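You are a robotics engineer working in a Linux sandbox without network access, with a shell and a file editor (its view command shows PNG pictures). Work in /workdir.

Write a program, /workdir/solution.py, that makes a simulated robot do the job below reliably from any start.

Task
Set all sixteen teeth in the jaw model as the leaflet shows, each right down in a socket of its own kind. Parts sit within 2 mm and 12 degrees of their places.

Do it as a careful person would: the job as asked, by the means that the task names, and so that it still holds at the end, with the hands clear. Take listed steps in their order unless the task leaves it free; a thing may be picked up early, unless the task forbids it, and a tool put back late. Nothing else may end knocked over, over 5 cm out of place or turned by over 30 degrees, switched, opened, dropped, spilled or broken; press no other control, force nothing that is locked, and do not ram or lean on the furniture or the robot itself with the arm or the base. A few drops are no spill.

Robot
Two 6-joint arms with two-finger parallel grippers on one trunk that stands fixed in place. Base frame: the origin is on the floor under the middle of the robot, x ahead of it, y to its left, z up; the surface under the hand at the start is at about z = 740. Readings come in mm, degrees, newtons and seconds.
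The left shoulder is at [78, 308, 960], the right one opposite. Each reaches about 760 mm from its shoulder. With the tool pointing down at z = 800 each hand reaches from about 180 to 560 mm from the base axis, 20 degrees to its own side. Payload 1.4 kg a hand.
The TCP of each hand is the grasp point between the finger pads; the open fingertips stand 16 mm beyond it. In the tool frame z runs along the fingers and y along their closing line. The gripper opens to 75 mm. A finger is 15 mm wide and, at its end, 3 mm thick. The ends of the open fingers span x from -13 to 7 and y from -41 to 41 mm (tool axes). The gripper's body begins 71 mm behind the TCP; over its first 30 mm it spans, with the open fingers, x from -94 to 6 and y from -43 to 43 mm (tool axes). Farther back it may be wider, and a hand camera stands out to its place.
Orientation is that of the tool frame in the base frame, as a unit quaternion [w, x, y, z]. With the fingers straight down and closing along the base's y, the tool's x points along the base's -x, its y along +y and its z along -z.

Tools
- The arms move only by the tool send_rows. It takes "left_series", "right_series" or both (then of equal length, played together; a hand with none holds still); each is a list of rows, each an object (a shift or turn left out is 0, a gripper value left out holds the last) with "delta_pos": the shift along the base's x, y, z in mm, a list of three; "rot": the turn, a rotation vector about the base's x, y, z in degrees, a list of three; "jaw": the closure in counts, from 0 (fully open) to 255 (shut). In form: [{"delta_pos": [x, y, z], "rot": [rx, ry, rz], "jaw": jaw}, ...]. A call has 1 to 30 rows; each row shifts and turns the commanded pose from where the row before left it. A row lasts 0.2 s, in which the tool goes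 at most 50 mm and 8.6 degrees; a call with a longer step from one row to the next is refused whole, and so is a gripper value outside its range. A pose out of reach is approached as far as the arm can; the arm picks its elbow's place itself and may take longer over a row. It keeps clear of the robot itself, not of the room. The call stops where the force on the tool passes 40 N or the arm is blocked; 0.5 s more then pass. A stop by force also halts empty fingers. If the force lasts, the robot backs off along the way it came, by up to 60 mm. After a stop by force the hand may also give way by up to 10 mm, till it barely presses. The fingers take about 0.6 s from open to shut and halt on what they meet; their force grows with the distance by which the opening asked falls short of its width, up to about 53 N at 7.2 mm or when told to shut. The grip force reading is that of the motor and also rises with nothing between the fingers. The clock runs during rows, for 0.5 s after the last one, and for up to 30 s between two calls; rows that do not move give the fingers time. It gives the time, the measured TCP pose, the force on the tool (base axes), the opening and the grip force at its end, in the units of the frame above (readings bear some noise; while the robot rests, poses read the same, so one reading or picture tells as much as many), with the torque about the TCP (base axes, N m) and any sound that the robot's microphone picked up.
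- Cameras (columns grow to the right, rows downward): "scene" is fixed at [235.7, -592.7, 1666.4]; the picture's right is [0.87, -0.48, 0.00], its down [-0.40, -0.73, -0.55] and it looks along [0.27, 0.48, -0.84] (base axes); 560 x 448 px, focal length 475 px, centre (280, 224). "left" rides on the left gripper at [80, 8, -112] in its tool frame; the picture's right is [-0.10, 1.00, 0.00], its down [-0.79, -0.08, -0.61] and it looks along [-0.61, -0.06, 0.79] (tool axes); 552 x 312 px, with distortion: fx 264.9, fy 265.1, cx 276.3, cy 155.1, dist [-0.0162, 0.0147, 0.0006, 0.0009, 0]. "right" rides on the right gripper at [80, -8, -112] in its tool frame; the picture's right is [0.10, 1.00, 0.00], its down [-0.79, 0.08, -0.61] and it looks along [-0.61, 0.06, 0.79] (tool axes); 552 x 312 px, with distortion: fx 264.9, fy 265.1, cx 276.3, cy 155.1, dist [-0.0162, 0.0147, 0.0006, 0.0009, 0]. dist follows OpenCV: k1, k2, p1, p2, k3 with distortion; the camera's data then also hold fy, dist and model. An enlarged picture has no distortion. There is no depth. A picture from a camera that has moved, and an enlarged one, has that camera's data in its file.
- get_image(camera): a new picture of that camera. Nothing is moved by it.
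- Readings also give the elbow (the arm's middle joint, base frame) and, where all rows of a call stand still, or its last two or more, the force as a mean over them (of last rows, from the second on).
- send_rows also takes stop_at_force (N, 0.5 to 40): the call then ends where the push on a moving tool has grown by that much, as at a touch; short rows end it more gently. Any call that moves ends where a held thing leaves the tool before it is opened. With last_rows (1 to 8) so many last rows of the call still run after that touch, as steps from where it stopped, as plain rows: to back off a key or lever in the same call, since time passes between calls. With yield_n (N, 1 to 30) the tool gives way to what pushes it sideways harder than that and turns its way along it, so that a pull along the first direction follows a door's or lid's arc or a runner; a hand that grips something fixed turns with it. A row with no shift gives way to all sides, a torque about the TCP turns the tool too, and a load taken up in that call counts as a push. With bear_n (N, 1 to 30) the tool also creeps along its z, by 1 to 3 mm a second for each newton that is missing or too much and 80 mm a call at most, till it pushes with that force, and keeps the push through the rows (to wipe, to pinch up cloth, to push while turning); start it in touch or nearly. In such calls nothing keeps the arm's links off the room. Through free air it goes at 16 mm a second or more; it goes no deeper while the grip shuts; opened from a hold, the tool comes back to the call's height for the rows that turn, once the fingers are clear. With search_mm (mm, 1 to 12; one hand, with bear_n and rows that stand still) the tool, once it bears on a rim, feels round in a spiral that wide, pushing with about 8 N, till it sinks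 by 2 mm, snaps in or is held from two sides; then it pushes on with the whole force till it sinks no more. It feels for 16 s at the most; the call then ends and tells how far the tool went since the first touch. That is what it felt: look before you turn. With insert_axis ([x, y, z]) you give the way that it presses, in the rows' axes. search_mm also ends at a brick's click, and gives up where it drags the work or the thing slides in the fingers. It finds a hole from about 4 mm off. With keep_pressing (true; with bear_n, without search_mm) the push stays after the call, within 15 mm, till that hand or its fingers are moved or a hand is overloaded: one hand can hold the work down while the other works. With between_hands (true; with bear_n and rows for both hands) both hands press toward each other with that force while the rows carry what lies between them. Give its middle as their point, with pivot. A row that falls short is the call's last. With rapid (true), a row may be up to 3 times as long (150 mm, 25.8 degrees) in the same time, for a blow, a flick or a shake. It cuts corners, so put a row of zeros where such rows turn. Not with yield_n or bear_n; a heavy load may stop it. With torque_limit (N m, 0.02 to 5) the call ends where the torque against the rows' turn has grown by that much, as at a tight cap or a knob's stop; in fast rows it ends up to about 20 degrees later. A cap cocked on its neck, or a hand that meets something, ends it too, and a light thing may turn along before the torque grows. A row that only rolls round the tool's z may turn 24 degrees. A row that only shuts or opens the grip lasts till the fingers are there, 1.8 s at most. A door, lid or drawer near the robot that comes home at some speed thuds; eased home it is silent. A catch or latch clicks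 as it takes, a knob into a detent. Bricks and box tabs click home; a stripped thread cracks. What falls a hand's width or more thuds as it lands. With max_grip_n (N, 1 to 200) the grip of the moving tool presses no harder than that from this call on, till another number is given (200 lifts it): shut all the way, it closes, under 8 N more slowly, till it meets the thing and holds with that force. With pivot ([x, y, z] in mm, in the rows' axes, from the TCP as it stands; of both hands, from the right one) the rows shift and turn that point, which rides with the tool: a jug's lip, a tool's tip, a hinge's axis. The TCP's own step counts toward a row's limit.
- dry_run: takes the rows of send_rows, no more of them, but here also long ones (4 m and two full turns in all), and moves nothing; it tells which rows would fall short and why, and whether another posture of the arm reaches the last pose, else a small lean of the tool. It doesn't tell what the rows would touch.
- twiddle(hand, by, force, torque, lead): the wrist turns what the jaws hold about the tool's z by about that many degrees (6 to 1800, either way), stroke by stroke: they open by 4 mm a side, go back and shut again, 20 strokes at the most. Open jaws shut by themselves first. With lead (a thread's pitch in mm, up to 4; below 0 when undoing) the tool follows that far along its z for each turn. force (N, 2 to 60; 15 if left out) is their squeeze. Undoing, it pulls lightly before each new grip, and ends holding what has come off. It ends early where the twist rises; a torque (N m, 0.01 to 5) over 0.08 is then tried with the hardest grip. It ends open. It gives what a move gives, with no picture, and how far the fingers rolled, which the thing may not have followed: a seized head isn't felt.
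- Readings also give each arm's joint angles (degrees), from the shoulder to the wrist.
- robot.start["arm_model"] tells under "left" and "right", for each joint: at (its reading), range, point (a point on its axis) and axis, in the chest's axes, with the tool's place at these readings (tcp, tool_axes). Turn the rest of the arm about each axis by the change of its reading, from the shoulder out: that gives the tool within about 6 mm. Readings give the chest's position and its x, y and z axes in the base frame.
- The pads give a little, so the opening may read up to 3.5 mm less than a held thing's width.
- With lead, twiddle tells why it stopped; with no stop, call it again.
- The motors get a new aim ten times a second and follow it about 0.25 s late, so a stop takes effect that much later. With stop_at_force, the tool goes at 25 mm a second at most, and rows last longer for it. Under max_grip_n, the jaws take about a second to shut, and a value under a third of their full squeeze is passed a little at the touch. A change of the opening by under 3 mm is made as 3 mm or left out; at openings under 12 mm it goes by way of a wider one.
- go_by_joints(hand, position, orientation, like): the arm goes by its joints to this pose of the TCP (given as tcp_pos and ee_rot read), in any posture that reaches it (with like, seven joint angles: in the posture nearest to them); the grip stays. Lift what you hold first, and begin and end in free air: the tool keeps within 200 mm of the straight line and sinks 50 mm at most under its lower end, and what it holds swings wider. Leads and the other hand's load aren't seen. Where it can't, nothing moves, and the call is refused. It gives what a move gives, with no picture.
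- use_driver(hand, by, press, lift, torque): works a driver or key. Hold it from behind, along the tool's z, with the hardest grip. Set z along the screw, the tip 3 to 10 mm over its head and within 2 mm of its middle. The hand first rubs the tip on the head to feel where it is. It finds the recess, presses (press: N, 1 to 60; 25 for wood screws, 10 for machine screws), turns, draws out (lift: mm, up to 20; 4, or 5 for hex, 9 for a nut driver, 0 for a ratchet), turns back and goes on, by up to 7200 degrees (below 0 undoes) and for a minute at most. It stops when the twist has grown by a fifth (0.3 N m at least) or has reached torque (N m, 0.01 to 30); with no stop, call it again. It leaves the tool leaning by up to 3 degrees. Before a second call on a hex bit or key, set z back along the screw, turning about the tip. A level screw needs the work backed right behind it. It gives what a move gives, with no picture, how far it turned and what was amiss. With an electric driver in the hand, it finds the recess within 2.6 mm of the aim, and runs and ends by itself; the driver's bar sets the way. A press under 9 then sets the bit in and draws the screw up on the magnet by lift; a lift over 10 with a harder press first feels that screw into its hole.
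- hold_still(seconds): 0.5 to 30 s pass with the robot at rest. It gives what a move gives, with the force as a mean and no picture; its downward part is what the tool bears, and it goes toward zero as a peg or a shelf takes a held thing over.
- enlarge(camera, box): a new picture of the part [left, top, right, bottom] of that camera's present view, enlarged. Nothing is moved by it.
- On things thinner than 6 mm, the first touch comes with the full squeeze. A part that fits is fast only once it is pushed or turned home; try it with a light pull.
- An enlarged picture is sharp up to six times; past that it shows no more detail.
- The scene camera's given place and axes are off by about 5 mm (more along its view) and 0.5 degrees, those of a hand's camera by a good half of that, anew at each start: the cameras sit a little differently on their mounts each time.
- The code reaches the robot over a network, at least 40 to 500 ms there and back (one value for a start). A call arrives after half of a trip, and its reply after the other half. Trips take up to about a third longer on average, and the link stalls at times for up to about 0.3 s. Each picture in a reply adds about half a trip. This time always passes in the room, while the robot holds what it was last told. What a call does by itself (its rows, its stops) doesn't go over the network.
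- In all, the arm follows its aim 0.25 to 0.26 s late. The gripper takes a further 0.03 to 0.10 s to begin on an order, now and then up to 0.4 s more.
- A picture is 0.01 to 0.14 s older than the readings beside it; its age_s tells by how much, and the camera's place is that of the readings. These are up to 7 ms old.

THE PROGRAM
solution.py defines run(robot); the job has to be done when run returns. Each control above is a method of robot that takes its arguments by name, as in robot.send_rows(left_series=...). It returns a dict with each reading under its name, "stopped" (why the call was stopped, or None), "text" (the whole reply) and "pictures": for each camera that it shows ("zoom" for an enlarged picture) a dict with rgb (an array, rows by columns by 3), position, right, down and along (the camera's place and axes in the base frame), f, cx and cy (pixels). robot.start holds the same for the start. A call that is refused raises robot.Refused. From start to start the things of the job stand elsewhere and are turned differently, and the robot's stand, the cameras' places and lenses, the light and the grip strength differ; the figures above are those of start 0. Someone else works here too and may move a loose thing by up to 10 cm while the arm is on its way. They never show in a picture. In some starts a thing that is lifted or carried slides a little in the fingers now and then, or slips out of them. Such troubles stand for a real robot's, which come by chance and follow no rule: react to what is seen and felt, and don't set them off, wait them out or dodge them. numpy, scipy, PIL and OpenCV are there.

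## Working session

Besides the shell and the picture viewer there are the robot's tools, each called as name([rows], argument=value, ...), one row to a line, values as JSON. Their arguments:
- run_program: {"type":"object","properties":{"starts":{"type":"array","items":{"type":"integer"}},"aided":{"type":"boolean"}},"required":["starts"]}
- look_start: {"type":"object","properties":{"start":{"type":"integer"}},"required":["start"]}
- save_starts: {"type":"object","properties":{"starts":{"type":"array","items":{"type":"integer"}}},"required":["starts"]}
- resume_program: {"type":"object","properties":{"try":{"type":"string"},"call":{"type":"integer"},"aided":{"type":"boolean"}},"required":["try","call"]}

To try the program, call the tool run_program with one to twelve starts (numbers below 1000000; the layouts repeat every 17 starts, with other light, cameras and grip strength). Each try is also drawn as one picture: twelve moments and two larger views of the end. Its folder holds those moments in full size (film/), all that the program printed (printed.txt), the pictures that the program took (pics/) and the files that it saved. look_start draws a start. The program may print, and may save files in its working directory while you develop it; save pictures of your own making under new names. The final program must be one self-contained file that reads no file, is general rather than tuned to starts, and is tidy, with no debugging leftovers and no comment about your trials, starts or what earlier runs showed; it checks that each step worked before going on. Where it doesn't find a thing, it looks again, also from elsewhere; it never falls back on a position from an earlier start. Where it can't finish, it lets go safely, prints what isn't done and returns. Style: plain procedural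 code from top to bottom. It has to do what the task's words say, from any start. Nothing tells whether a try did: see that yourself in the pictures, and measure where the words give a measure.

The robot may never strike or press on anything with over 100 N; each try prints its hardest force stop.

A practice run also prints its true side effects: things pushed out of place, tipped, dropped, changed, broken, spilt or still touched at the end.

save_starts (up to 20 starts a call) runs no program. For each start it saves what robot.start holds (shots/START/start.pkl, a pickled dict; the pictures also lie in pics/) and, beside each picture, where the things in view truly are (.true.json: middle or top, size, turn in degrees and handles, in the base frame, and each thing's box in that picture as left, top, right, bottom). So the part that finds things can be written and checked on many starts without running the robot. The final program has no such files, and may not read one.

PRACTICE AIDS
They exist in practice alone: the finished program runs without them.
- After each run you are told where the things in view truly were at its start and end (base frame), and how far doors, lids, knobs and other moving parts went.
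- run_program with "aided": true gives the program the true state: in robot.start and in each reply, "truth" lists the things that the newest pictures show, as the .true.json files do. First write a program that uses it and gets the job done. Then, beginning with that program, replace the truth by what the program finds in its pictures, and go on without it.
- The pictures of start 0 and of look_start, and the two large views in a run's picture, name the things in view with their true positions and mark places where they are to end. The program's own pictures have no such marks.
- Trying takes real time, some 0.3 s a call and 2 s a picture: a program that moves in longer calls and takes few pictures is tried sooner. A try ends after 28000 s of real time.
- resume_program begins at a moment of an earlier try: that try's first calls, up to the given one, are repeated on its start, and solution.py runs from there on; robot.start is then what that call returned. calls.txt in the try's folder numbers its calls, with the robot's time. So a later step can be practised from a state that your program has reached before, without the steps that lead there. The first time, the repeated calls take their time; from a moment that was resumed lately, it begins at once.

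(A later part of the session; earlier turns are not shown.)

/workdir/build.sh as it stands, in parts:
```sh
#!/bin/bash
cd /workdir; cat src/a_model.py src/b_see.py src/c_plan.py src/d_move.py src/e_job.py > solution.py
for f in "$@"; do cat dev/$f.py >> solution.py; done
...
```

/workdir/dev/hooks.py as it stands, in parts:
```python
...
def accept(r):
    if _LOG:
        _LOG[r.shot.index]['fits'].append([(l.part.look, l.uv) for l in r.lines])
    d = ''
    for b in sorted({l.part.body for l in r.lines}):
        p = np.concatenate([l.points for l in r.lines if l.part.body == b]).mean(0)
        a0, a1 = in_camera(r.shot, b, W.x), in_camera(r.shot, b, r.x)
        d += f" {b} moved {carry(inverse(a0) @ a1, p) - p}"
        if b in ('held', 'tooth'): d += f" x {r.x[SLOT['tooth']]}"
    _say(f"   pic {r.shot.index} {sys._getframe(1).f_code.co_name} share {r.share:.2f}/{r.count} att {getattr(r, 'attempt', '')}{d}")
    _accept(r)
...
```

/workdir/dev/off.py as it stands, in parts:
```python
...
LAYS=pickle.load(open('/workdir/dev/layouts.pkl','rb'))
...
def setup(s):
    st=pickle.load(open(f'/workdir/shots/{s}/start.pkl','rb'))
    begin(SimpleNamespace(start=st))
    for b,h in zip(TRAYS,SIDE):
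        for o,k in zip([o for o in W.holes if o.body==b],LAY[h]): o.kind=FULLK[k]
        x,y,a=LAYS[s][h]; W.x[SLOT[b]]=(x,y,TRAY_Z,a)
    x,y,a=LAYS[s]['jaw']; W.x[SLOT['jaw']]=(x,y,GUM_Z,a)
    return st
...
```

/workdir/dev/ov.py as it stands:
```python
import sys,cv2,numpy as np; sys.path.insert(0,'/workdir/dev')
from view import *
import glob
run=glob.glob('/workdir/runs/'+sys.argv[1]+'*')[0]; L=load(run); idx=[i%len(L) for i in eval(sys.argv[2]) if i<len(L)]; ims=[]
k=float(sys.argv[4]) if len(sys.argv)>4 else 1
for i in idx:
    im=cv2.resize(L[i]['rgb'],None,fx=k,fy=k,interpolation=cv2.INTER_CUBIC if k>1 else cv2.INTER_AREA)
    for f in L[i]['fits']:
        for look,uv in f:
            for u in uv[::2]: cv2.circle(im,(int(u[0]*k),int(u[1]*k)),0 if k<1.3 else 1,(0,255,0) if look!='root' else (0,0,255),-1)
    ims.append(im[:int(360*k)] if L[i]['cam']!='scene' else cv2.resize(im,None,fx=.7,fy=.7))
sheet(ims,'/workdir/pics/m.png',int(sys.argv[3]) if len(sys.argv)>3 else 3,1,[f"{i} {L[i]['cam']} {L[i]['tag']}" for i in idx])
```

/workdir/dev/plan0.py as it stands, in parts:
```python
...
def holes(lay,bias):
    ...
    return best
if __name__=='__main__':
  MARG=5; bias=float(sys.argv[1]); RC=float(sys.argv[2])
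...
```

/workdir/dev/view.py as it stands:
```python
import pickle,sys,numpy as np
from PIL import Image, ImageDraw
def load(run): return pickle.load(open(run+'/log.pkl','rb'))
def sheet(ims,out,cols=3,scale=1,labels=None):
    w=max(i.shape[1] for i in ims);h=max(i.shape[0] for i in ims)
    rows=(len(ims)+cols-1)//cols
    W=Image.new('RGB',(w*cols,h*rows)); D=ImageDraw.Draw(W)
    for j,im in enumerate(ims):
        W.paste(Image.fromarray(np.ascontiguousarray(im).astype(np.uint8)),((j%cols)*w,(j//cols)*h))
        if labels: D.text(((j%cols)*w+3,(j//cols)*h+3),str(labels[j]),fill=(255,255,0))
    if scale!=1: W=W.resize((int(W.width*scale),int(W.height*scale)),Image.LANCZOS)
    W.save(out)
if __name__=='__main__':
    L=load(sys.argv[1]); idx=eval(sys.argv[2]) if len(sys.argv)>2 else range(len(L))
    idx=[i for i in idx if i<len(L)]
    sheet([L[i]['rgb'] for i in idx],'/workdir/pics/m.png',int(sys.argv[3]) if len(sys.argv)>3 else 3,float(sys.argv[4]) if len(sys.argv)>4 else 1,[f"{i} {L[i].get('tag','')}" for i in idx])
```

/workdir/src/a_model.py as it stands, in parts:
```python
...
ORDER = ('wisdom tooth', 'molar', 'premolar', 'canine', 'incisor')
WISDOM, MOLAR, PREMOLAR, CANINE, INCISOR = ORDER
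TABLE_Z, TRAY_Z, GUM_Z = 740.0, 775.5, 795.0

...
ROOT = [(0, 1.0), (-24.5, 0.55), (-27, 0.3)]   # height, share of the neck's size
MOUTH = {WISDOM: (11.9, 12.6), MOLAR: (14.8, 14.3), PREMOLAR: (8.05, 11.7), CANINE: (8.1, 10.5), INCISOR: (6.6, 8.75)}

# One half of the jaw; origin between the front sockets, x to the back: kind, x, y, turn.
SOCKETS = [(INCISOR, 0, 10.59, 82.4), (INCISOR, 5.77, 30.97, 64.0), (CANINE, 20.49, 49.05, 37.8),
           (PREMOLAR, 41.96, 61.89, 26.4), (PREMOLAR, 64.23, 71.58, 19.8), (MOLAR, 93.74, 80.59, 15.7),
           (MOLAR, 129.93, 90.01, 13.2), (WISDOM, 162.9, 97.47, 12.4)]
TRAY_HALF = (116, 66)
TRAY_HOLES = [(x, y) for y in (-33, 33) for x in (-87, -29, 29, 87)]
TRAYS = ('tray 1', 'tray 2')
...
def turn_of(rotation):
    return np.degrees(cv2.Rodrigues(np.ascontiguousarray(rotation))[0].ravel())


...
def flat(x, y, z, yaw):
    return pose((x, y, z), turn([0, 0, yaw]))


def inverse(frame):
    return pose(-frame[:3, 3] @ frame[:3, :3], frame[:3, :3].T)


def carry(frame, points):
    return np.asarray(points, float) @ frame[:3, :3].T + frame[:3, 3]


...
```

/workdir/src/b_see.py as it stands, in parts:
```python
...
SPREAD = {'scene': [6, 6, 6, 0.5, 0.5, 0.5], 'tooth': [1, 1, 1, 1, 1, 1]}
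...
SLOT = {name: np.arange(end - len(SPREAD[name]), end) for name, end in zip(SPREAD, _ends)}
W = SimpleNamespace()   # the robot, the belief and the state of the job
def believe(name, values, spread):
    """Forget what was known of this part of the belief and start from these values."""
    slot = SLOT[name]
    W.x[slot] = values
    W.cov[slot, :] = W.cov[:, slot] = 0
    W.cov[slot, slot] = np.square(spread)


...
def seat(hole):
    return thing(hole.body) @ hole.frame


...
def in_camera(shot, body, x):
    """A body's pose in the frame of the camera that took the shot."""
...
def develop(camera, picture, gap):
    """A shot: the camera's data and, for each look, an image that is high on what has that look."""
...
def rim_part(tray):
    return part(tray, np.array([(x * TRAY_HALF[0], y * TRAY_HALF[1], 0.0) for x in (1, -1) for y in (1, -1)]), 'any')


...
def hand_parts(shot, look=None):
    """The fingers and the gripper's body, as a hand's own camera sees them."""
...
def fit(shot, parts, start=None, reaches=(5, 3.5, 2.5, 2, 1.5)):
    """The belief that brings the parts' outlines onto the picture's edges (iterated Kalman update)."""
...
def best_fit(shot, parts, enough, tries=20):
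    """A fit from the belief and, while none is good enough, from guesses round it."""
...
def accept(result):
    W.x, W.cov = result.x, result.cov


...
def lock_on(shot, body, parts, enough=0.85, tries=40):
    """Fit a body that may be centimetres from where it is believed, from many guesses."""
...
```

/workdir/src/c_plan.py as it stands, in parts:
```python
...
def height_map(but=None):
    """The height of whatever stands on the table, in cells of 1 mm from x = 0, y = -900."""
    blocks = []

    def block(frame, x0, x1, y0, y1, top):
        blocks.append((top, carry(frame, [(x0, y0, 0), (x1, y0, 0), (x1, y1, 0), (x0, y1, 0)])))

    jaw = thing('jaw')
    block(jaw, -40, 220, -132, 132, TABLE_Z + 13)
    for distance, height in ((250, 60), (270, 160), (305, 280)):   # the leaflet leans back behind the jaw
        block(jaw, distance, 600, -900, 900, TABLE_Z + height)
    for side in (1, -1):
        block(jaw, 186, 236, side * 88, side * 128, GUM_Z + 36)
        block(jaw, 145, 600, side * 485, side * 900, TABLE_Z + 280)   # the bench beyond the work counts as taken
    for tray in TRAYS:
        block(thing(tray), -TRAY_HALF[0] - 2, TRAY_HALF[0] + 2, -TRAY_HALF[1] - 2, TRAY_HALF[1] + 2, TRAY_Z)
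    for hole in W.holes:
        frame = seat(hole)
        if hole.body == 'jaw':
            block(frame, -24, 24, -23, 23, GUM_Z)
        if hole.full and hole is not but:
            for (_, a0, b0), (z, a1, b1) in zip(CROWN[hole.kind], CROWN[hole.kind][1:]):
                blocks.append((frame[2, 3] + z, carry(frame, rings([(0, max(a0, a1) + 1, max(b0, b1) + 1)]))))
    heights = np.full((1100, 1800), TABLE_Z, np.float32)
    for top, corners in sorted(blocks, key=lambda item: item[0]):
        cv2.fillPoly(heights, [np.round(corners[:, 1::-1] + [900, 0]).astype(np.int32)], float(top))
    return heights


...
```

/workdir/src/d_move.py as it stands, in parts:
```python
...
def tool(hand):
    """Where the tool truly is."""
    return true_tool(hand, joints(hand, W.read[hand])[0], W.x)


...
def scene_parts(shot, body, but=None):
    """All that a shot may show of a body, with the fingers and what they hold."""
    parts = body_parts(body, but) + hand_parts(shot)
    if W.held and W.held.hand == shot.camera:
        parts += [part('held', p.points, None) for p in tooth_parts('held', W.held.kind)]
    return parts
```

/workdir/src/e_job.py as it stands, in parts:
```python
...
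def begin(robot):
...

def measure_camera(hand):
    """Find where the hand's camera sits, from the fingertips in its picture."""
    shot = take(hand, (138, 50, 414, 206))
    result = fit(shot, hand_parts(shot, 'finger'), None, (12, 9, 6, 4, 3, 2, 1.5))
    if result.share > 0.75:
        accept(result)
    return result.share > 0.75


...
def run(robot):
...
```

View /workdir/runs/010_start1/film.png

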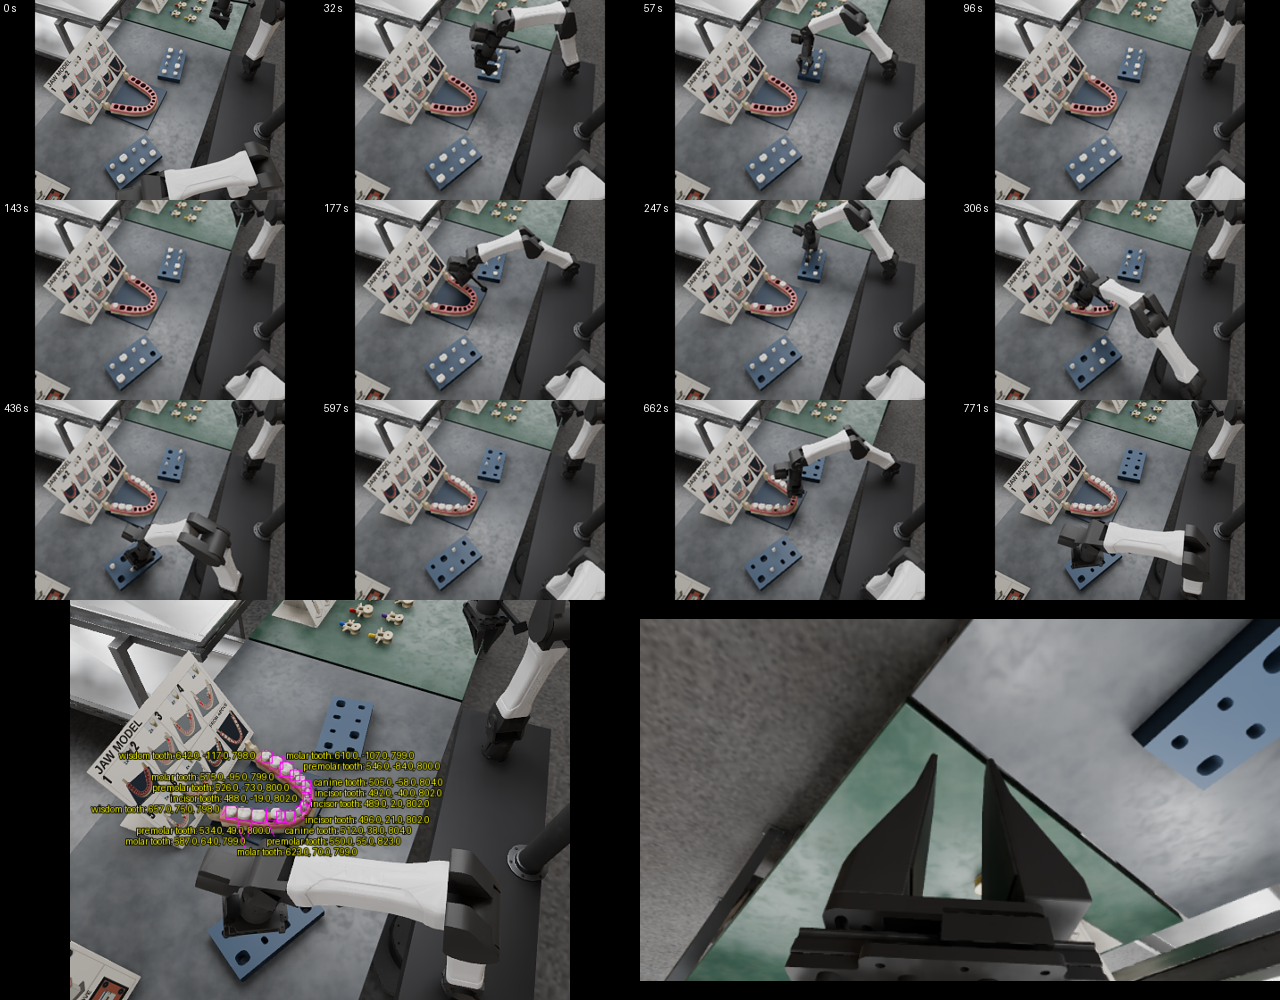

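```bash
cd /workdir && grep -v "steer" runs/010_start1/trace.txt | cut -c1-150 | sed -n 13,150p | grep -v see_held
```

```text
PICK call 12 t 39.2 right tray 2#28:wis -> jaw#15:wis [ 0 42  0] cost 1.0 seat [ 502.92 -237.36  775.25] -> [ 652.13 -114.02  795.5 ]
   pic 11 track share 0.84/640 att 0 tray 2 moved [-0.5   2.07  1.58]
   pic 12 track share 0.86/188 att 0 tray 2 moved [-1.7   2.29  0.06]
  PLACE cost [0.49] at [0. 0. 4.] rot [  0.  -0. 180.] gap 25.6
   pic 14 track share 1.00/341 att 0 jaw moved [-0.81 -4.65  2.62]
   pic 15 track share 0.99/77 att 0 jaw moved [-0.69 -2.46  1.16]
   pic 16 track share 1.00/75 att 0 jaw moved [-0.92  1.42 -0.  ]
   pic 17 track share 1.00/76 att 0 jaw moved [-0.48  0.38  0.83]
   pic 18 track share 0.72/92 att 0 jaw moved [-0.51  0.58 -0.06]
PICK call 48 t 88.5 left tray 1#19:wis -> jaw#7:wis [ 0 45  0] cost 1.3 seat [400.   240.86 775.31] -> [663.41  79.19 795.74]
   pic 19 track share 0.70/394 att 0 tray 1 moved [-0.42  1.48  1.86]
   pic 20 track share 0.73/534 att 0 tray 1 moved [-0.89  1.83 -0.18]
  PLACE cost [0.57] at [0. 0. 4.] rot [  0.  -0. 180.] gap 25.6
   pic 22 track share 0.91/355 att 0 jaw moved [-1.17 -1.88  6.05]
   pic 23 track share 1.00/72 att 0 jaw moved [0.57 0.2  2.81]
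   pic 24 track share 0.99/70 att 0 jaw moved [-0.51 -0.97  0.92]
   pic 25 track share 1.00/69 att 0 jaw moved [-0.33 -0.08  0.28]
   pic 26 track share 0.74/84 att 0 jaw moved [ 0.04 -0.48  0.68]
PICK call 76 t 135.0 right tray 2#25:mol -> jaw#13:mol [ 0 27  0] cost 0.6 seat [ 444.72 -301.33  775.03] -> [580.84 -93.13 796.16]
   pic 27 track share 0.85/518 att 0 tray 2 moved [ 0.78  0.84 -4.97]
   pic 28 track share 0.83/486 att 0 tray 2 moved [ 1.85 -0.49  0.2 ]
  PLACE cost [0.5] at [0. 0. 4.] rot [0. 0. 0.] gap 30.0
   pic 30 track share 0.92/387 att 0 jaw moved [0.14 2.15 3.88]
   pic 31 track share 1.00/99 att 0 jaw moved [ 0.58 -0.78  1.34]
   pic 32 track share 1.00/95 att 0 jaw moved [-0.22 -0.4   0.62]
   pic 33 track share 0.75/191 att 0 jaw moved [-0.43 -0.01  0.18]
PICK call 107 t 180.0 left tray 1#16:mol -> jaw#5:mol [ 0 33  0] cost 0.7 seat [490.99 389.   774.87] -> [591.7   67.59 796.42]
   pic 34 track share 0.78/236 att 0 tray 1 moved [ 1.44 -0.16 -5.92]
   pic 35 track share 0.79/185 att 0 tray 1 moved [-1.29 -1.08  0.15]
  PLACE cost [0.48] at [0. 0. 4.] rot [  0.  -0. 180.] gap 30.0
   pic 37 track share 0.88/413 att 0 jaw moved [ 0.7  -0.01  2.94]
   pic 38 track share 0.98/95 att 0 jaw moved [0.35 1.11 1.65]
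   pic 39 track share 1.00/94 att 0 jaw moved [-0.39  0.36  0.16]
   pic 40 track share 1.00/93 att 0 jaw moved [-0.61 -1.56  0.3 ]
   pic 41 track share 0.69/159 att 0 jaw moved [-0.28  0.04  0.38]
PICK call 137 t 225.9 right tray 2#31:mol -> jaw#14:mol [ 0 33  0] cost 0.8 seat [ 521.73 -411.01  774.75] -> [ 615.13 -105.63  796.62]
   pic 42 track share 0.79/219 att 0 tray 2 moved [-2.23  1.23 -3.32]
   pic 43 track share 0.84/186 att 0 tray 2 moved [ 2.34 -0.75 -0.08]
  PLACE cost [0.48] at [0. 0. 4.] rot [0. 0. 0.] gap 30.0
   pic 45 track share 0.69/329 att 0 jaw moved [-0.93  2.27  1.56]
   pic 46 track share 0.86/81 att 0 jaw moved [ 0.02 -1.35  1.84]
   pic 47 track share 0.86/78 att 0 jaw moved [-0.13 -0.07  0.56]
   pic 48 track share 0.75/132 att 0 jaw moved [-0.02 -0.15  0.16]
PICK call 164 t 267.8 left tray 1#21:mol -> jaw#6:mol [ 0 39  0] cost 0.9 seat [517.1  303.44 774.66] -> [628.09  73.38 796.77]
   pic 49 track share 0.83/565 att 0 tray 1 moved [ 0.27  0.74 -4.03]
   pic 50 track share 0.81/260 att 0 tray 1 moved [-1.05 -0.82  0.35]
  PLACE cost [0.49] at [0. 0. 4.] rot [  0.  -0. 180.] gap 30.0
   pic 52 track share 0.86/424 att 0 jaw moved [-0.   -0.8   2.02]
   pic 53 track share 0.79/68 att 0 jaw moved [0.1  0.14 2.71]
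   pic 54 track share 0.87/70 att 0 jaw moved [-0.06  0.13  0.17]
   pic 55 track share 0.79/120 att 0 jaw moved [-0.18  0.24 -0.16]
PICK call 194 t 313.3 right tray 2#24:pre -> jaw#11:pre [ 0 21  0] cost 0.5 seat [ 438.59 -244.11  774.62] -> [528.56 -71.24 796.95]
   pic 56 track share 0.97/573 att 0 tray 2 moved [-1.71 -1.33 -3.01]
   pic 57 track share 0.99/147 att 0 tray 2 moved [ 0.09 -0.57 -0.63]
  PLACE cost [0.51] at [0. 0. 4.] rot [  0.  -0. 180.] gap 24.0
   pic 59 track share 0.88/476 att 0 jaw moved [ 2.58 -0.87  1.68]
   pic 60 track share 0.90/156 att 0 jaw moved [ 0.59 -0.36  1.  ]
   pic 61 track share 0.88/155 att 0 jaw moved [-1.2   1.8  -0.21]
   pic 62 track share 0.91/147 att 0 jaw moved [ 0.28 -0.82  0.42]
   pic 63 track share 0.77/257 att 0 jaw moved [ 0.01 -0.48 -0.29]
PICK call 231 t 371.0 right tray 2#30:pre -> jaw#12:pre [ 0 24  0] cost 0.5 seat [ 515.69 -352.64  774.55] -> [549.79 -82.25 797.  ]
   pic 64 track share 0.91/547 att 0 tray 2 moved [-0.03  0.22 -1.16]
   pic 65 track share 0.96/567 att 0 tray 2 moved [-0.64  0.15 -0.29]
  PLACE cost [0.58] at [0. 0. 4.] rot [0. 0. 0.] gap 24.0
   pic 67 track share 0.84/448 att 0 jaw moved [-0.32  1.06  0.82]
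   pic 68 track share 0.81/158 att 0 jaw moved [ 0.54 -0.42  1.14]
   pic 69 track share 0.82/153 att 0 jaw moved [ 0.5  -1.28  0.38]
   pic 70 track share 0.82/147 att 0 jaw moved [-0.37  1.03 -0.1 ]
   pic 71 track share 0.83/243 att 0 jaw moved [ 0.01 -0.34  0.04]
PICK call 265 t 413.3 left tray 1#18:pre -> jaw#3:pre [ 0 24  0] cost 0.6 seat [430.28 288.55 774.44] -> [537.43  52.49 797.01]
   pic 72 track share 0.91/486 att 0 tray 1 moved [ 1.85 -0.72 -3.84]
   pic 73 track share 0.92/461 att 0 tray 1 moved [-1.2  -0.34  0.48]
  PLACE cost [0.74] at [0. 0. 4.] rot [  0.  -0. 180.] gap 24.0
   pic 75 track share 0.87/470 att 0 jaw moved [ 1.79 -0.42  1.67]
   pic 76 track share 0.89/140 att 0 jaw moved [1.24 0.46 1.31]
   pic 77 track share 0.91/146 att 0 jaw moved [-0.    0.11  0.24]
   pic 78 track share 0.90/136 att 0 jaw moved [-0.41 -0.27 -0.07]
   pic 79 track share 0.77/265 att 0 jaw moved [-0.07  0.65  0.1 ]
PICK call 297 t 461.2 left tray 1#23:pre -> jaw#4:pre [ 0 27  0] cost 0.6 seat [456.62 204.63 774.27] -> [560.02  60.4  797.13]
   pic 80 track share 0.90/501 att 0 tray 1 moved [ 0.88 -2.21 -1.58]
   pic 81 track share 0.91/605 att 0 tray 1 moved [ 0.73  0.24 -0.2 ]
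  PLACE cost [0.55] at [0. 0. 4.] rot [  0.  -0. 180.] gap 24.0
   pic 83 track share 0.79/408 att 0 jaw moved [ 1.26 -0.56  1.12]
   pic 84 track share 0.80/146 att 0 jaw moved [1.66 1.66 2.06]
   pic 85 track share 0.85/142 att 0 jaw moved [-0.36  0.01  0.03]
   pic 86 track share 0.85/140 att 0 jaw moved [-0.5  -1.27  0.01]
   STOP stopped in row 1 (left hand): the force on the tool passed its limit at 56 N (the readings are from after the stop); the commanded pose is now
   pic 87 track share 0.61/228 att 19 jaw moved [-0.    0.27  0.27]
PICK call 324 t 497.1 right tray 2#27:can -> jaw#10:can [ 0 21  0] cost 0.5 seat [ 455.58 -416.96  774.6 ] -> [507.74 -56.73 797.18]
   pic 88 track share 0.97/618 att 0 tray 2 moved [-0.95 -0.11 -0.93]
   pic 89 track share 0.89/162 att 0 tray 2 moved [ 0.86 -0.71  0.16]
  PLACE cost [0.53] at [0. 0. 4.] rot [0. 0. 0.] gap 20.8
   pic 91 track share 0.70/423 att 0 jaw moved [ 0.11 -0.01 -0.37]
   pic 92 track share 0.92/162 att 0 jaw moved [-0.02  0.05  0.7 ]
   pic 93 track share 0.95/167 att 0 jaw moved [-0.14 -0.07 -0.08]
   pic 94 track share 0.87/247 att 0 jaw moved [-0.35  1.22 -0.25]
PICK call 357 t 545.0 left tray 1#20:can -> jaw#2:can [ 0 24  0] cost 0.6 seat [546.85 353.4  774.21] -> [515.07  41.11 797.19]
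   pic 95 track share 0.98/512 att 0 tray 1 moved [ 1.31  1.01 -2.15]
```

```bash
cd /workdir && awk '/PICK call 297/,/PICK call 324/' runs/010_start1/trace.txt | cut -c1-200; python3 dev/ov.py 010_start1 "range(82,88)" 3 1; tail -22 runs/010_start0/trace.txt | head -12 | cut -c1-200
```

```text
PICK call 297 t 461.2 left tray 1#23:pre -> jaw#4:pre [ 0 27  0] cost 0.6 seat [456.62 204.63 774.27] -> [560.02  60.4  797.13]
   pic 80 track share 0.90/501 att 0 tray 1 moved [ 0.88 -2.21 -1.58]
      steer [ 16.18  26.61 -13.14] -> [-0.72 -0.14 -4.02] rot [ 0.33  0.7  -0.38] F [-0.5, -0.8, 1.0] gap 34.8 t 468.8
      steer [ -0.72  -0.14 -20.02] -> [0.08 0.3  0.23] rot [-0.01  0.08 -0.29] F [-0.3, 0.4, 0.8] gap 34.8 t 469.8
   pic 81 track share 0.91/605 att 0 tray 1 moved [ 0.73  0.24 -0.2 ]
      steer [-0.21 -0.48 -2.03] -> [ 0.8  -0.63  0.36] rot [-0.09 -0.19  0.2 ] F [-2.1, 1.5, 1.5] gap 34.8 t 470.7
      steer [ 0.8  -0.63  0.36] -> [-0.21 -0.51  0.47] rot [-0.16 -0.23  0.08] F [-1.4, 0.9, 0.2] gap 34.8 t 471.5
      steer [ -0.21  -0.51 -23.53] -> [-0.57  0.32 -1.11] rot [-0.1   0.38 -0.01] F [0.9, -0.3, 0.3] gap 34.8 t 472.5
      steer [-0.57  0.32 -1.11] -> [-0.18 -0.2  -0.3 ] rot [0.08 0.07 0.02] F [-0.1, 0.7, 0.0] gap 34.8 t 473.3
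      steer [ 0.  0. 42.] -> [ 1.95 -0.71  5.47] rot [-0.21 -0.52 -0.13] F [-0.1, -0.4, -0.6] gap 24.0 t 476.5
   pic 82 see_held share 0.67/92 att  held moved [ 0.6  -0.21 -0.52] x [ 0.58 -0.21 -0.5  -0.    0.39 -0.13]
  PLACE cost [0.55] at [0. 0. 4.] rot [  0.  -0. 180.] gap 24.0
   pic 83 track share 0.79/408 att 0 jaw moved [ 1.26 -0.56  1.12]
      steer [ 64.37  12.37 -14.55] -> [1.21 2.27 1.8 ] rot [-0.09 -0.07  0.28] F [5.1, -2.8, -1.0] gap 24.0 t 482.5
      steer [  1.21   2.27 -22.2 ] -> [ 0.25 -0.04  2.87] rot [ 0.07 -0.27  0.19] F [7.9, -5.8, 0.3] gap 24.0 t 483.4
      steer [ 0.25 -0.04 -5.13] -> [ 0.27  0.29 -0.64] rot [ 0.23  0.   -0.12] F [5.1, -3.6, -0.1] gap 24.0 t 484.2
   pic 84 track share 0.80/146 att 0 jaw moved [1.66 1.66 2.06]
   pic 84 see_held share 0.53/93 att  held moved [ 0.38 -0.06  0.32] x [ 0.94 -0.28 -0.21 -0.4   0.44 -0.4 ]
      steer [2.26 2.01 1.02] -> [-1.05  0.19 -3.41] rot [-0.05  0.01  0.09] F [-1.0, -1.1, 0.7] gap 24.0 t 485.2
      steer [-1.05  0.19 -3.41] -> [ 0.56 -0.42  2.3 ] rot [-0.28 -0.17  0.17] F [0.2, -0.5, -0.3] gap 24.0 t 486.0
      steer [ 0.56 -0.42  2.3 ] -> [1.01 1.38 2.1 ] rot [-0.02  0.01 -0.01] F [-3.1, 2.5, -1.1] gap 24.0 t 486.8
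      steer [1.01 1.38 2.1 ] -> [-0.88 -0.78 -1.21] rot [ 0.4  -0.04 -0.27] F [-2.3, -0.1, -0.3] gap 24.0 t 487.6
   pic 85 track share 0.85/142 att 0 jaw moved [-0.36  0.01  0.03]
   pic 85 see_held share 0.57/93 att  held moved [ 0.19 -0.04  0.11] x [ 1.13 -0.33 -0.12 -0.65  0.16 -0.42]
      steer [-1.11 -0.69 -1.28] -> [0.82 0.43 2.01] rot [ 0.05 -0.12  0.02] F [8.6, -3.9, -0.4] gap 24.0 t 488.5
      steer [0.82 0.43 2.01] -> [ 0.89 -1.69  3.22] rot [-0.22 -0.39 -0.18] F [0.5, 0.0, -0.4] gap 24.0 t 489.3
      steer [ 0.89 -1.69  3.22] -> [-1.39  0.01 -2.52] rot [0.04 0.11 0.38] F [-3.1, 2.9, -1.1] gap 24.0 t 490.1
      steer [-1.39  0.01 -2.52] -> [ 0.22 -0.47 -0.32] rot [ 0.13  0.26 -0.08] F [2.7, -1.2, -0.3] gap 24.0 t 490.9
   pic 86 track share 0.85/140 att 0 jaw moved [-0.5  -1.27  0.01]
   pic 86 see_held share 0.60/93 att  held moved [ 0.16 -0.02  0.1 ] x [ 1.29 -0.35 -0.02 -0.79  0.09 -0.47]
      steer [ -0.23  -1.58 -14.41] -> [-2.39  0.66 -9.04] rot [0.2  0.8  0.01] F [4.6, -2.8, 1.4] gap 24.0 t 492.2
      steer [ -2.39   0.66 -25.04] -> [ -4.24   1.5  -23.52] rot [0.47 1.91 0.1 ] F [0.7, -2.0, 9.7] gap 24.0 t 493.4
      steer [ -4.24   1.5  -23.52] -> [ -4.77   0.7  -22.32] rot [0.24 1.74 0.17] F [-3.4, 0.3, 14.0] gap 24.0 t 494.4
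   STOP stopped in row 1 (left hand): the force on the tool passed its limit at 56 N (the readings are from after the stop); the commanded pose is now the measured one time: 495.4 left_tcp_pos: [560.7
      steer [ 0.  0. 42.] -> [ 0.14 -0.06  4.93] rot [-0.17 -0.17 -0.15] F [3.3, -1.8, 0.1] gap 30.8 t 497.1
   pic 87 track share 0.61/228 att 19 jaw moved [-0.    0.27  0.27]
PICK call 324 t 497.1 right tray 2#27:can -> jaw#10:can [ 0 21  0] cost 0.5 seat [ 455.58 -416.96  774.6 ] -> [507.74 -56.73 797.18]
      steer [1.28 0.76 0.69] -> [-2.29 -0.46 -2.82] rot [-0.09  0.53 -0.24] F [3.7, 1.2, -1.7] gap 37.0 t 71.1
      steer [ -2.29  -0.46 -26.82] -> [-2.11 -0.33 -2.39] rot [-0.1   0.58 -0.09] F [-2.2, -1.3, 0.3] gap 37.0 t 72.6
      steer [-2.11 -0.33 -2.39] -> [0.31 0.41 0.14] rot [ 0.05 -0.15 -0.  ] F [-3.0, -1.7, 0.7] gap 37.0 t 73.6
      steer [ 0.  0. 42.] -> [ 1.84 -0.6   2.85] rot [ 0.15 -0.45 -0.11] F [-0.2, 0.1, -2.2] gap 25.8 t 77.5
   pic 13 see_held share 0.78/98 att  held moved [0.52 0.12 0.77] x [ 0.52  0.06  0.75  1.84  0.2  -1.17]
  PLACE cost [0.56] at [0. 0. 4.] rot [0. 0. 0.] gap 25.8
Traceback (most recent call last):
  File "solution.py", line 962, in run
    try: (experiment if 'experiment' in globals() else _run)(robot)
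         ~~~~~~~~~~~~~~~~~~~~~~~~~~~~~~~~~~~~~~~~~~~~~~~~~~~^^^^^^^
  File "solution.py", line 905, in run
    place(move.hand, move.target)
```

View /workdir/pics/m.png

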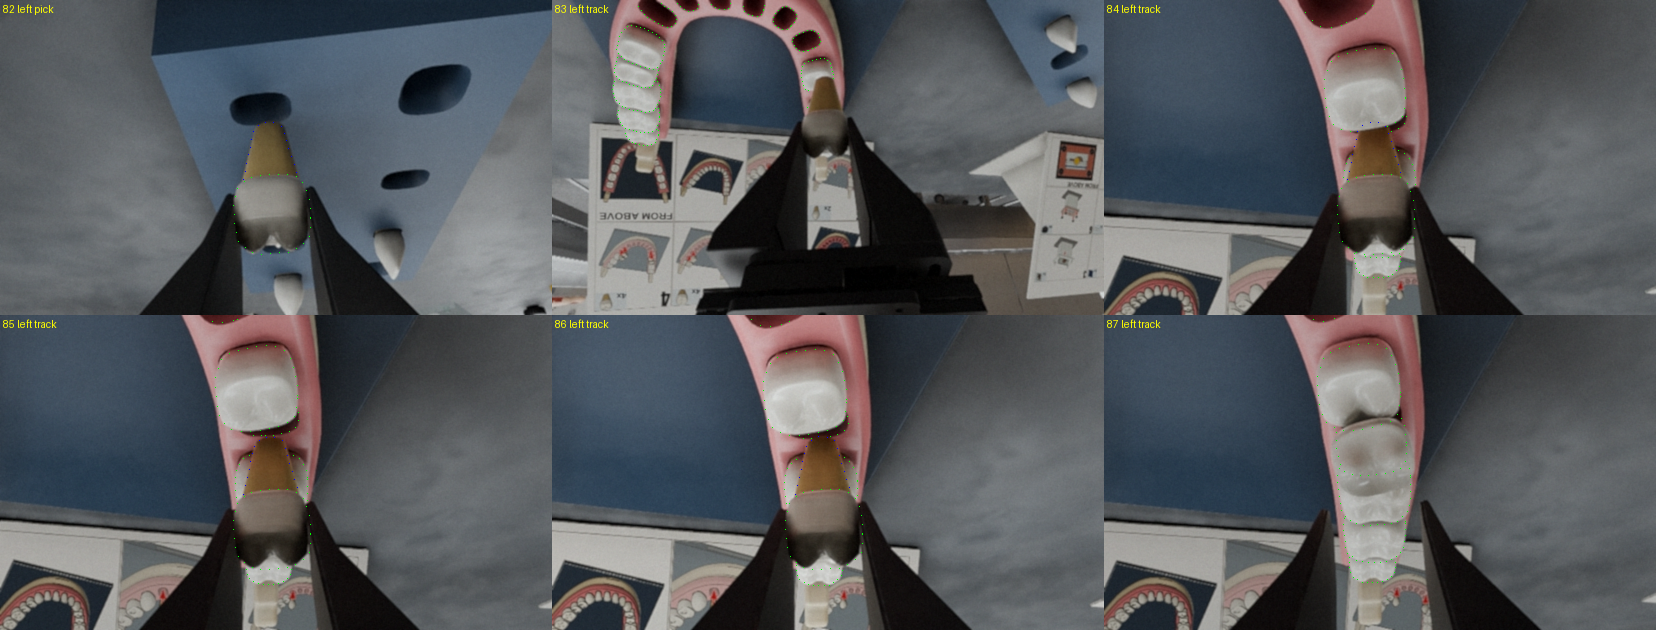

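```bash
cd /workdir && cat > dev/t9.py <<'E'
exec(open('/workdir/dev/off.py').read())
from scipy.optimize import least_squares
T={0:(489,2,-102),1:(496,21,60),2:(512,38,-147),3:(534,49,-158),5:(587,64,-169),6:(623,70,-172),7:(657,75,-171),8:(488,-19,-87),9:(492,-40,111),10:(505,-58,-42),11:(526,-73,150),12:(546,-84,-25),13:(575,-95,-20),14:(610,-107,-16),15:(642,-117,163)}
setup(1)
P=np.array([W.holes[i].frame[:3,3] for i in T]); Q=np.array([T[i][:2] for i in T])
f=lambda p:(carry(flat(p[0],p[1],0,p[2]),P*p[3])[:,:2]-Q).ravel()
r=least_squares(f,[490,0,0,1]); print(r.x.round(4).tolist()); print(f(r.x).reshape(-1,2).T)
print([round((T[i][2]-r.x[2]-turn_of(W.holes[i].frame[:3,:3])[2]+90)%180-90,1) for i in T])
print(LAYS[1])
E
python3 dev/t9.py; grep -o '"name": "jaw model"[^}]*' shots/1/pics/*.true.json | head -2; grep -o '"name": "wisdom tooth"[^}]*' shots/1/pics/*.true.json | head -1; grep -o '"name": "tooth holder"[^}]*' shots/*/pics/*.true.json | head -2;  grep -o '"name": "jaw model"[^}]*' shots/*/pics/*.true.json | head -2
```

```text
[488.4787, -8.7481, -4.3007, 0.9887]
[[ 0.26  0.46  0.32  0.44 -0.12  0.26 -0.68 -0.31 -0.13  0.04 -0.74  0.5  -0.07 -0.09 -0.14]
 [-0.31  0.36  0.09  0.16 -0.24  0.36  0.27 -0.19  0.29 -0.63  0.12 -0.08 -0.16 -0.13  0.07]]
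[np.float64(-0.1), np.float64(0.3), np.float64(-0.5), np.float64(-0.1), np.float64(-0.4), np.float64(-0.9), np.float64(0.9), np.float64(-0.3), np.float64(-0.7), np.float64(0.1), np.float64(0.7), np.float64(-0.9), np.float64(0.0), np.float64(1.5), np.float64(-0.3)]
{'jaw': array([494.19,  -4.42,  -4.  ]), 'left': array([ 471.65,  291.85, -121.  ]), 'right': array([ 476.91, -328.07,  -84.  ])}
shots/1/pics/000_left.true.json:"name": "wisdom tooth", "centre": [501.0, -238.0, 772.0], "size": [27.0, 27.0, 48.0], "yaw": -84.0, "tilt": 0, "foot_top_z": [748.0, 796.0]
```

```bash
cd /workdir && python3 - <<'E'
import re,numpy as np
p='src/a_model.py'; s=open(p).read()
s=s.replace("740.0, 775.5, 795.0","740.0, 775.5, 801.5")
s=s.replace("MOUTH = {WISDOM: (11.9, 12.6), MOLAR: (14.8, 14.3), PREMOLAR: (8.05, 11.7), CANINE: (8.1, 10.5), INCISOR: (6.6, 8.75)}",
"MOUTH = {WISDOM: (11.8, 12.5), MOLAR: (14.6, 14.1), PREMOLAR: (7.95, 11.6), CANINE: (8, 10.4), INCISOR: (6.5, 8.65)}")
a=s.index("SOCKETS = ["); b=s.index("TRAY_HALF")
S=[('INCISOR', 0, 10.59, 82.4), ('INCISOR', 5.77, 30.97, 64.0), ('CANINE', 20.49, 49.05, 37.8),('PREMOLAR', 41.96, 61.89, 26.4), ('PREMOLAR', 64.23, 71.58, 19.8), ('MOLAR', 93.74, 80.59, 15.7),('MOLAR', 129.93, 90.01, 13.2), ('WISDOM', 162.9, 97.47, 12.4)]
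t=[f"({k}, {x*.9887:.1f}, {y*.9887:.1f}, {a_})" for k,x,y,a_ in S]
s=s[:a]+"SOCKETS = ["+", ".join(t[:3])+",\n           "+", ".join(t[3:6])+",\n           "+", ".join(t[6:])+"]\n"+s[b:]
open(p,'w').write(s)
p='src/c_plan.py'; s=open(p).read()
s=s.replace("side * 128, GUM_Z + 36)","side * 128, GUM_Z + 30)")
open(p,'w').write(s)
E
grep -n -A3 "^SOCKETS" src/a_model.py
cat > dev/replay.py <<'E'
exec(open('/workdir/dev/off.py').read())
def replay(run,verbose=True,upto=999,cb=None):
    L=load(run); s=int(run.split('start')[1])%17; st=pickle.load(open(f'/workdir/shots/{s}/start.pkl','rb')); begin(SimpleNamespace(start=st))
    frames=[h.frame for h in W.holes]; out=[]
    for i,e in enumerate(L[:upto]):
        S=e['state']
        if e['cam']=='scene': continue
        if i==1:
            W.mount,W.gains=S['mount'],S['gains']
            for b in ('jaw',)+TRAYS: believe(b,[*S['x'][SLOT[b]][:2],GUM_Z if b=='jaw' else TRAY_Z,S['x'][SLOT[b]][3]],SPREAD[b])
        W.holes=copy.deepcopy(S['holes'])
        for h,f in zip(W.holes,frames): h.frame=f
        W.held,W.gap,W.read=S['held'],S['gap'],S['read']
        if e['tag']=='pick': W.tooth=S['tooth']; believe('tooth',0,[1.2,1.2,1.2,4,4,4]); continue
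        sh=develop(e['cam'],e['picture'],e['gap'])
        if e['tag']=='measure_camera': r=fit(sh,hand_parts(sh,'finger'),None,(12,9,6,4,3,2,1.5)); b='tool'
        else:
            def near(b):
                p=carry(in_camera(sh,b,W.x),(70,0,0) if b=='jaw' else (0,0,0)); return np.linalg.norm(p)*(2-p[2]/np.linalg.norm(p))
            if e['tag']=='look_at':
                b=min(('jaw',)+TRAYS,key=near); r=lock_on(sh,b,scene_parts(sh,b) if b=='jaw' else [rim_part(b)]+hand_parts(sh),.8)
            else:
                p=tool(e['cam'])[:3,3]; b=min(W.holes,key=lambda h:np.linalg.norm((seat(h)[:3,3]-p)[:2])).body
                if W.held: b='jaw'
                r=best_fit(sh,scene_parts(sh,b),.65,8)
        if not r.lines: continue
        p=np.concatenate([l.points for l in r.lines]).mean(0)
        a0,a1=in_camera(sh,b,W.x),in_camera(sh,b,r.x); d=carry(inverse(a0)@a1,p)-p
        if verbose: print(i,e['cam'],e['tag'],b,f'{r.share:.2f}/{r.count}',d,turn_of((inverse(a0)@a1)[:3,:3]))
        if r.share>.5: accept(r)
        out.append((i,e['cam'],b,r.share,d))
        if cb: cb(i,e,sh,b,r)
    return out
if __name__=='__main__':
    replay('/workdir/runs/'+sys.argv[1],upto=int(sys.argv[2]))
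    print({k:(W.x[v].round(1).tolist()) for k,v in SLOT.items()})
E
time python3 dev/replay.py 010_start1 60; python3 dev/replay.py 010_start0 60
```

```text
30:SOCKETS = [(INCISOR, 0.0, 10.5, 82.4), (INCISOR, 5.7, 30.6, 64.0), (CANINE, 20.3, 48.5, 37.8),
31-           (PREMOLAR, 41.5, 61.2, 26.4), (PREMOLAR, 63.5, 70.8, 19.8), (MOLAR, 92.7, 79.7, 15.7),
32-           (MOLAR, 128.5, 89.0, 13.2), (WISDOM, 161.1, 96.4, 12.4)]
33-TRAY_HALF = (116, 66)
1 left look_at jaw 0.98/389 [-14.64   0.12  -4.88] [-1.09  1.93  4.92]
2 left measure_camera tool 0.97/70 [ 2.39 -2.25 -1.79] [ 0.05 -0.02 -0.01]
3 left look_at jaw 1.00/447 [ 1.2  -0.8   0.56] [-0.45  0.16  0.08]
4 left look_at tray 1 0.96/250 [ 1.87 -3.08  0.16] [ 0.11 -0.02 -1.16]
5 left measure_camera tool 0.93/70 [-0.03 -0.02  0.06] [ 0.02 -0.03 -0.01]
6 right look_at jaw 0.97/390 [-9.12 -4.71 -3.77] [ 0.62  1.07 -1.53]
7 right measure_camera tool 0.99/68 [-0.36  1.49  0.86] [-0.03 -0.01  0.  ]
8 right look_at jaw 0.99/449 [-1.23  1.11  0.72] [ 0.13 -0.04 -0.05]
9 right look_at tray 2 1.00/296 [ 4.38 -5.19  0.88] [ 0.03 -0.32 -0.37]
10 right measure_camera tool 1.00/68 [ 0.   -0.   -0.03] [-0.01 -0.02  0.  ]
11 right track tray 2 0.84/638 [-0.7   1.45  0.79] [-0.29  0.55 -0.42]
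12 right track tray 2 0.87/188 [-1.85  2.2   0.3 ] [0.44 0.05 0.31]
14 right track jaw 0.99/339 [-0.76 -4.25 -1.3 ] [-0.21  0.22 -0.39]
15 right track jaw 0.97/78 [-0.25 -2.7   1.14] [-0.14 -0.01 -0.15]
16 right track jaw 1.00/73 [-0.7   1.29 -0.07] [0.04 0.06 0.16]
17 right track jaw 0.96/78 [-0.26  0.33  0.67] [ 0.01 -0.02  0.06]
18 right track jaw 0.74/93 [-0.22  0.54 -0.18] [0.02 0.03 0.06]
19 left track tray 1 0.68/395 [-0.88  1.56  2.65] [-0.83  0.7  -0.09]
20 left track tray 1 0.73/533 [-0.79  1.49 -0.04] [0.25 0.07 0.04]
22 left track jaw 0.91/360 [-1.48 -2.52  1.  ] [-0.28  0.05 -0.14]
23 left track jaw 1.00/72 [1.24 0.36 3.15] [-0.09 -0.27  0.08]
24 left track jaw 0.92/75 [-0.26 -0.92  0.75] [-0.04 -0.02 -0.07]
25 left track jaw 0.93/74 [-0.24 -0.09  0.25] [ 0.    0.04 -0.02]
26 left track jaw 0.77/84 [ 0.49 -0.42  0.39] [-0.07 -0.08 -0.01]
27 right track tray 2 0.85/519 [-0.11  0.66 -2.15] [-0.47 -0.06  0.27]
28 right track tray 2 0.83/486 [ 1.71 -0.67  0.18] [ 0.1  -0.2  -0.29]
30 right track jaw 0.92/396 [-0.    2.33  1.78] [ 0.31 -0.17  0.16]
31 right track jaw 1.00/97 [ 0.68 -0.8   1.27] [ 0.03 -0.09 -0.1 ]
32 right track jaw 1.00/94 [-0.05 -0.45  0.57] [-0.03  0.01 -0.05]
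33 right track jaw 0.76/191 [-0.08 -0.29 -0.15] [-0.02  0.04  0.03]
34 left track tray 1 0.82/235 [ 1.71 -0.19 -3.37] [-0.35 -0.27 -0.21]
35 left track tray 1 0.80/185 [-1.37 -0.92  0.31] [-0.06  0.08  0.23]
37 left track jaw 0.86/420 [-0.39 -0.12  0.34] [-0.01 -0.06 -0.08]
38 left track jaw 0.97/97 [0.39 1.13 1.46] [ 0.01 -0.08  0.14]
39 left track jaw 0.88/108 [-0.32  0.41  0.09] [0.01 0.09 0.  ]
40 left track jaw 0.96/98 [-0.57 -1.6   0.27] [-0.08  0.02 -0.16]
41 left track jaw 0.71/159 [0.02 0.25 0.12] [-0.03  0.04 -0.01]
42 right track tray 2 0.80/219 [-2.19  0.57 -1.65] [-0.13  0.21  0.32]
43 right track tray 2 0.84/186 [ 2.15 -0.86 -0.11] [-0.05 -0.21 -0.26]
45 right track jaw 0.72/328 [-0.73  2.41  0.22] [ 0.16 -0.1   0.11]
46 right track jaw 0.90/79 [ 0.85 -1.46  1.18] [-0.04 -0.12 -0.13]
47 right track jaw 0.82/83 [ 0.12 -0.14  0.26] [-0.03 -0.06 -0.06]
48 right track jaw 0.76/131 [ 0.2  -0.22 -0.01] [-0.01 -0.04 -0.07]
49 left track tray 1 0.83/565 [ 0.07  1.7  -1.41] [ 0.04  0.17 -0.15]
50 left track tray 1 0.81/259 [-0.96 -0.95  0.11] [-0.1   0.11  0.17]
52 left track jaw 0.84/438 [-0.85 -0.48 -0.32] [-0.12  0.05 -0.09]
53 left track jaw 0.80/69 [1.07 0.57 1.99] [-0.05 -0.22  0.06]
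54 left track jaw 0.81/75 [ 0.15  0.2  -0.04] [ 0.02 -0.01 -0.01]
55 left track jaw 0.79/118 [ 0.05  0.3  -0.31] [ 0.03  0.02 -0.02]
56 right track tray 2 0.96/571 [-1.96 -1.45 -1.07] [-0.17 -0.01  0.28]
57 right track tray 2 0.96/145 [-0.   -0.35 -0.45] [ 0.02 -0.05  0.04]
59 right track jaw 0.89/480 [ 1.02 -0.5   0.7 ] [ 0.21  0.05 -0.07]
{'scene': [0.0, 0.0, 0.0, 0.0, 0.0, 0.0], 'tooth': [0.0, 0.0, 0.0, 0.0, 0.0, 0.0], 'jaw': [490.7, -7.3, 801.7, -4.2], 'tray 1': [473.9, 294.7, 775.3, -121.3], 'tray 2': [479.6, -327.2, 775.5, -84.2], 'left joints': [0.6, 0.0, 1.0, -2.2, 0.6, -3.1], 'left base': [-0.5, 2.3, 2.1, 0.0, -0.1, -0.0], 'left camera': [2.5, 1.9, 2.9, 0.5, 0.1, 0.1], 'right joints': [0.3, 0.6, -0.0, -0.8, 0.3, -1.1], 'right base': [6.7, 0.5, 0.9, 0.0, -0.4, 0.1], 'right camera': [-1.5, 1.4, -0.8, 0.3, 0.0, -0.0]}
1 left look_at jaw 0.97/350 [ 12.17 -17.33  13.34] [-2.62 -1.97  4.31]
2 left measure_camera tool 0.99/70 [-4.57 -0.24  3.79] [-0.   -0.03 -0.  ]
3 left look_at jaw 0.98/438 [-2.08 -2.66  1.34] [-0.52  0.14  0.04]
4 left look_at tray 2 0.94/278 [  2.14 -12.33  -3.18] [-0.43  0.12  0.41]
5 left measure_camera tool 1.00/70 [ 0.02 -0.01  0.02] [-0.   -0.02 -0.  ]
6 right look_at jaw 0.97/400 [-9.51  2.21  3.78] [ 1.59  1.99 -0.14]
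7 right measure_camera tool 0.93/70 [ 2.7   2.49 -8.61] [-0.02 -0.07 -0.03]
8 right look_at jaw 0.98/453 [1.8  0.56 1.18] [ 0.04 -0.05 -0.09]
9 right look_at tray 1 0.96/252 [ 2.75 -6.63  1.43] [ 0.12 -0.1  -1.51]
10 right measure_camera tool 0.97/70 [-0.01 -0.01 -0.03] [ 0.02 -0.01 -0.  ]
11 right track tray 1 0.73/500 [-1.82  0.78 -0.7 ] [-0.92  0.16  0.03]
12 right track tray 1 0.76/616 [1.02 0.24 0.13] [ 0.13 -0.13 -0.07]
14 right track jaw 0.99/333 [-0.63  0.66  1.5 ] [ 0.29 -0.03 -0.13]
{'scene': [0.0, 0.0, 0.0, 0.0, 0.0, 0.0], 'tooth': [0.0, 0.0, 0.0, 0.0, 0.0, 0.0], 'jaw': [503.7, -62.5, 801.5, -7.5], 'tray 1': [416.1, -357.8, 775.6, -73.6], 'tray 2': [596.5, 239.2, 775.4, -91.6], 'left joints': [-0.4, 0.3, -0.3, 2.6, -0.2, -3.5], 'left base': [6.1, 1.7, -2.1, 0.1, -0.0, -0.0], 'left camera': [0.3, -1.0, -6.2, 0.0, -0.0, 0.0], 'right joints': [0.6, -0.6, 1.6, -1.7, 2.5, -0.1], 'right base': [1.3, 2.0, 0.1, -0.0, -0.3, 0.1], 'right camera': [-2.3, -3.4, 9.1, 0.3, 0.0, 0.0]}
real	0m3.598s
user	0m5.578s
sys	0m0.171s
```

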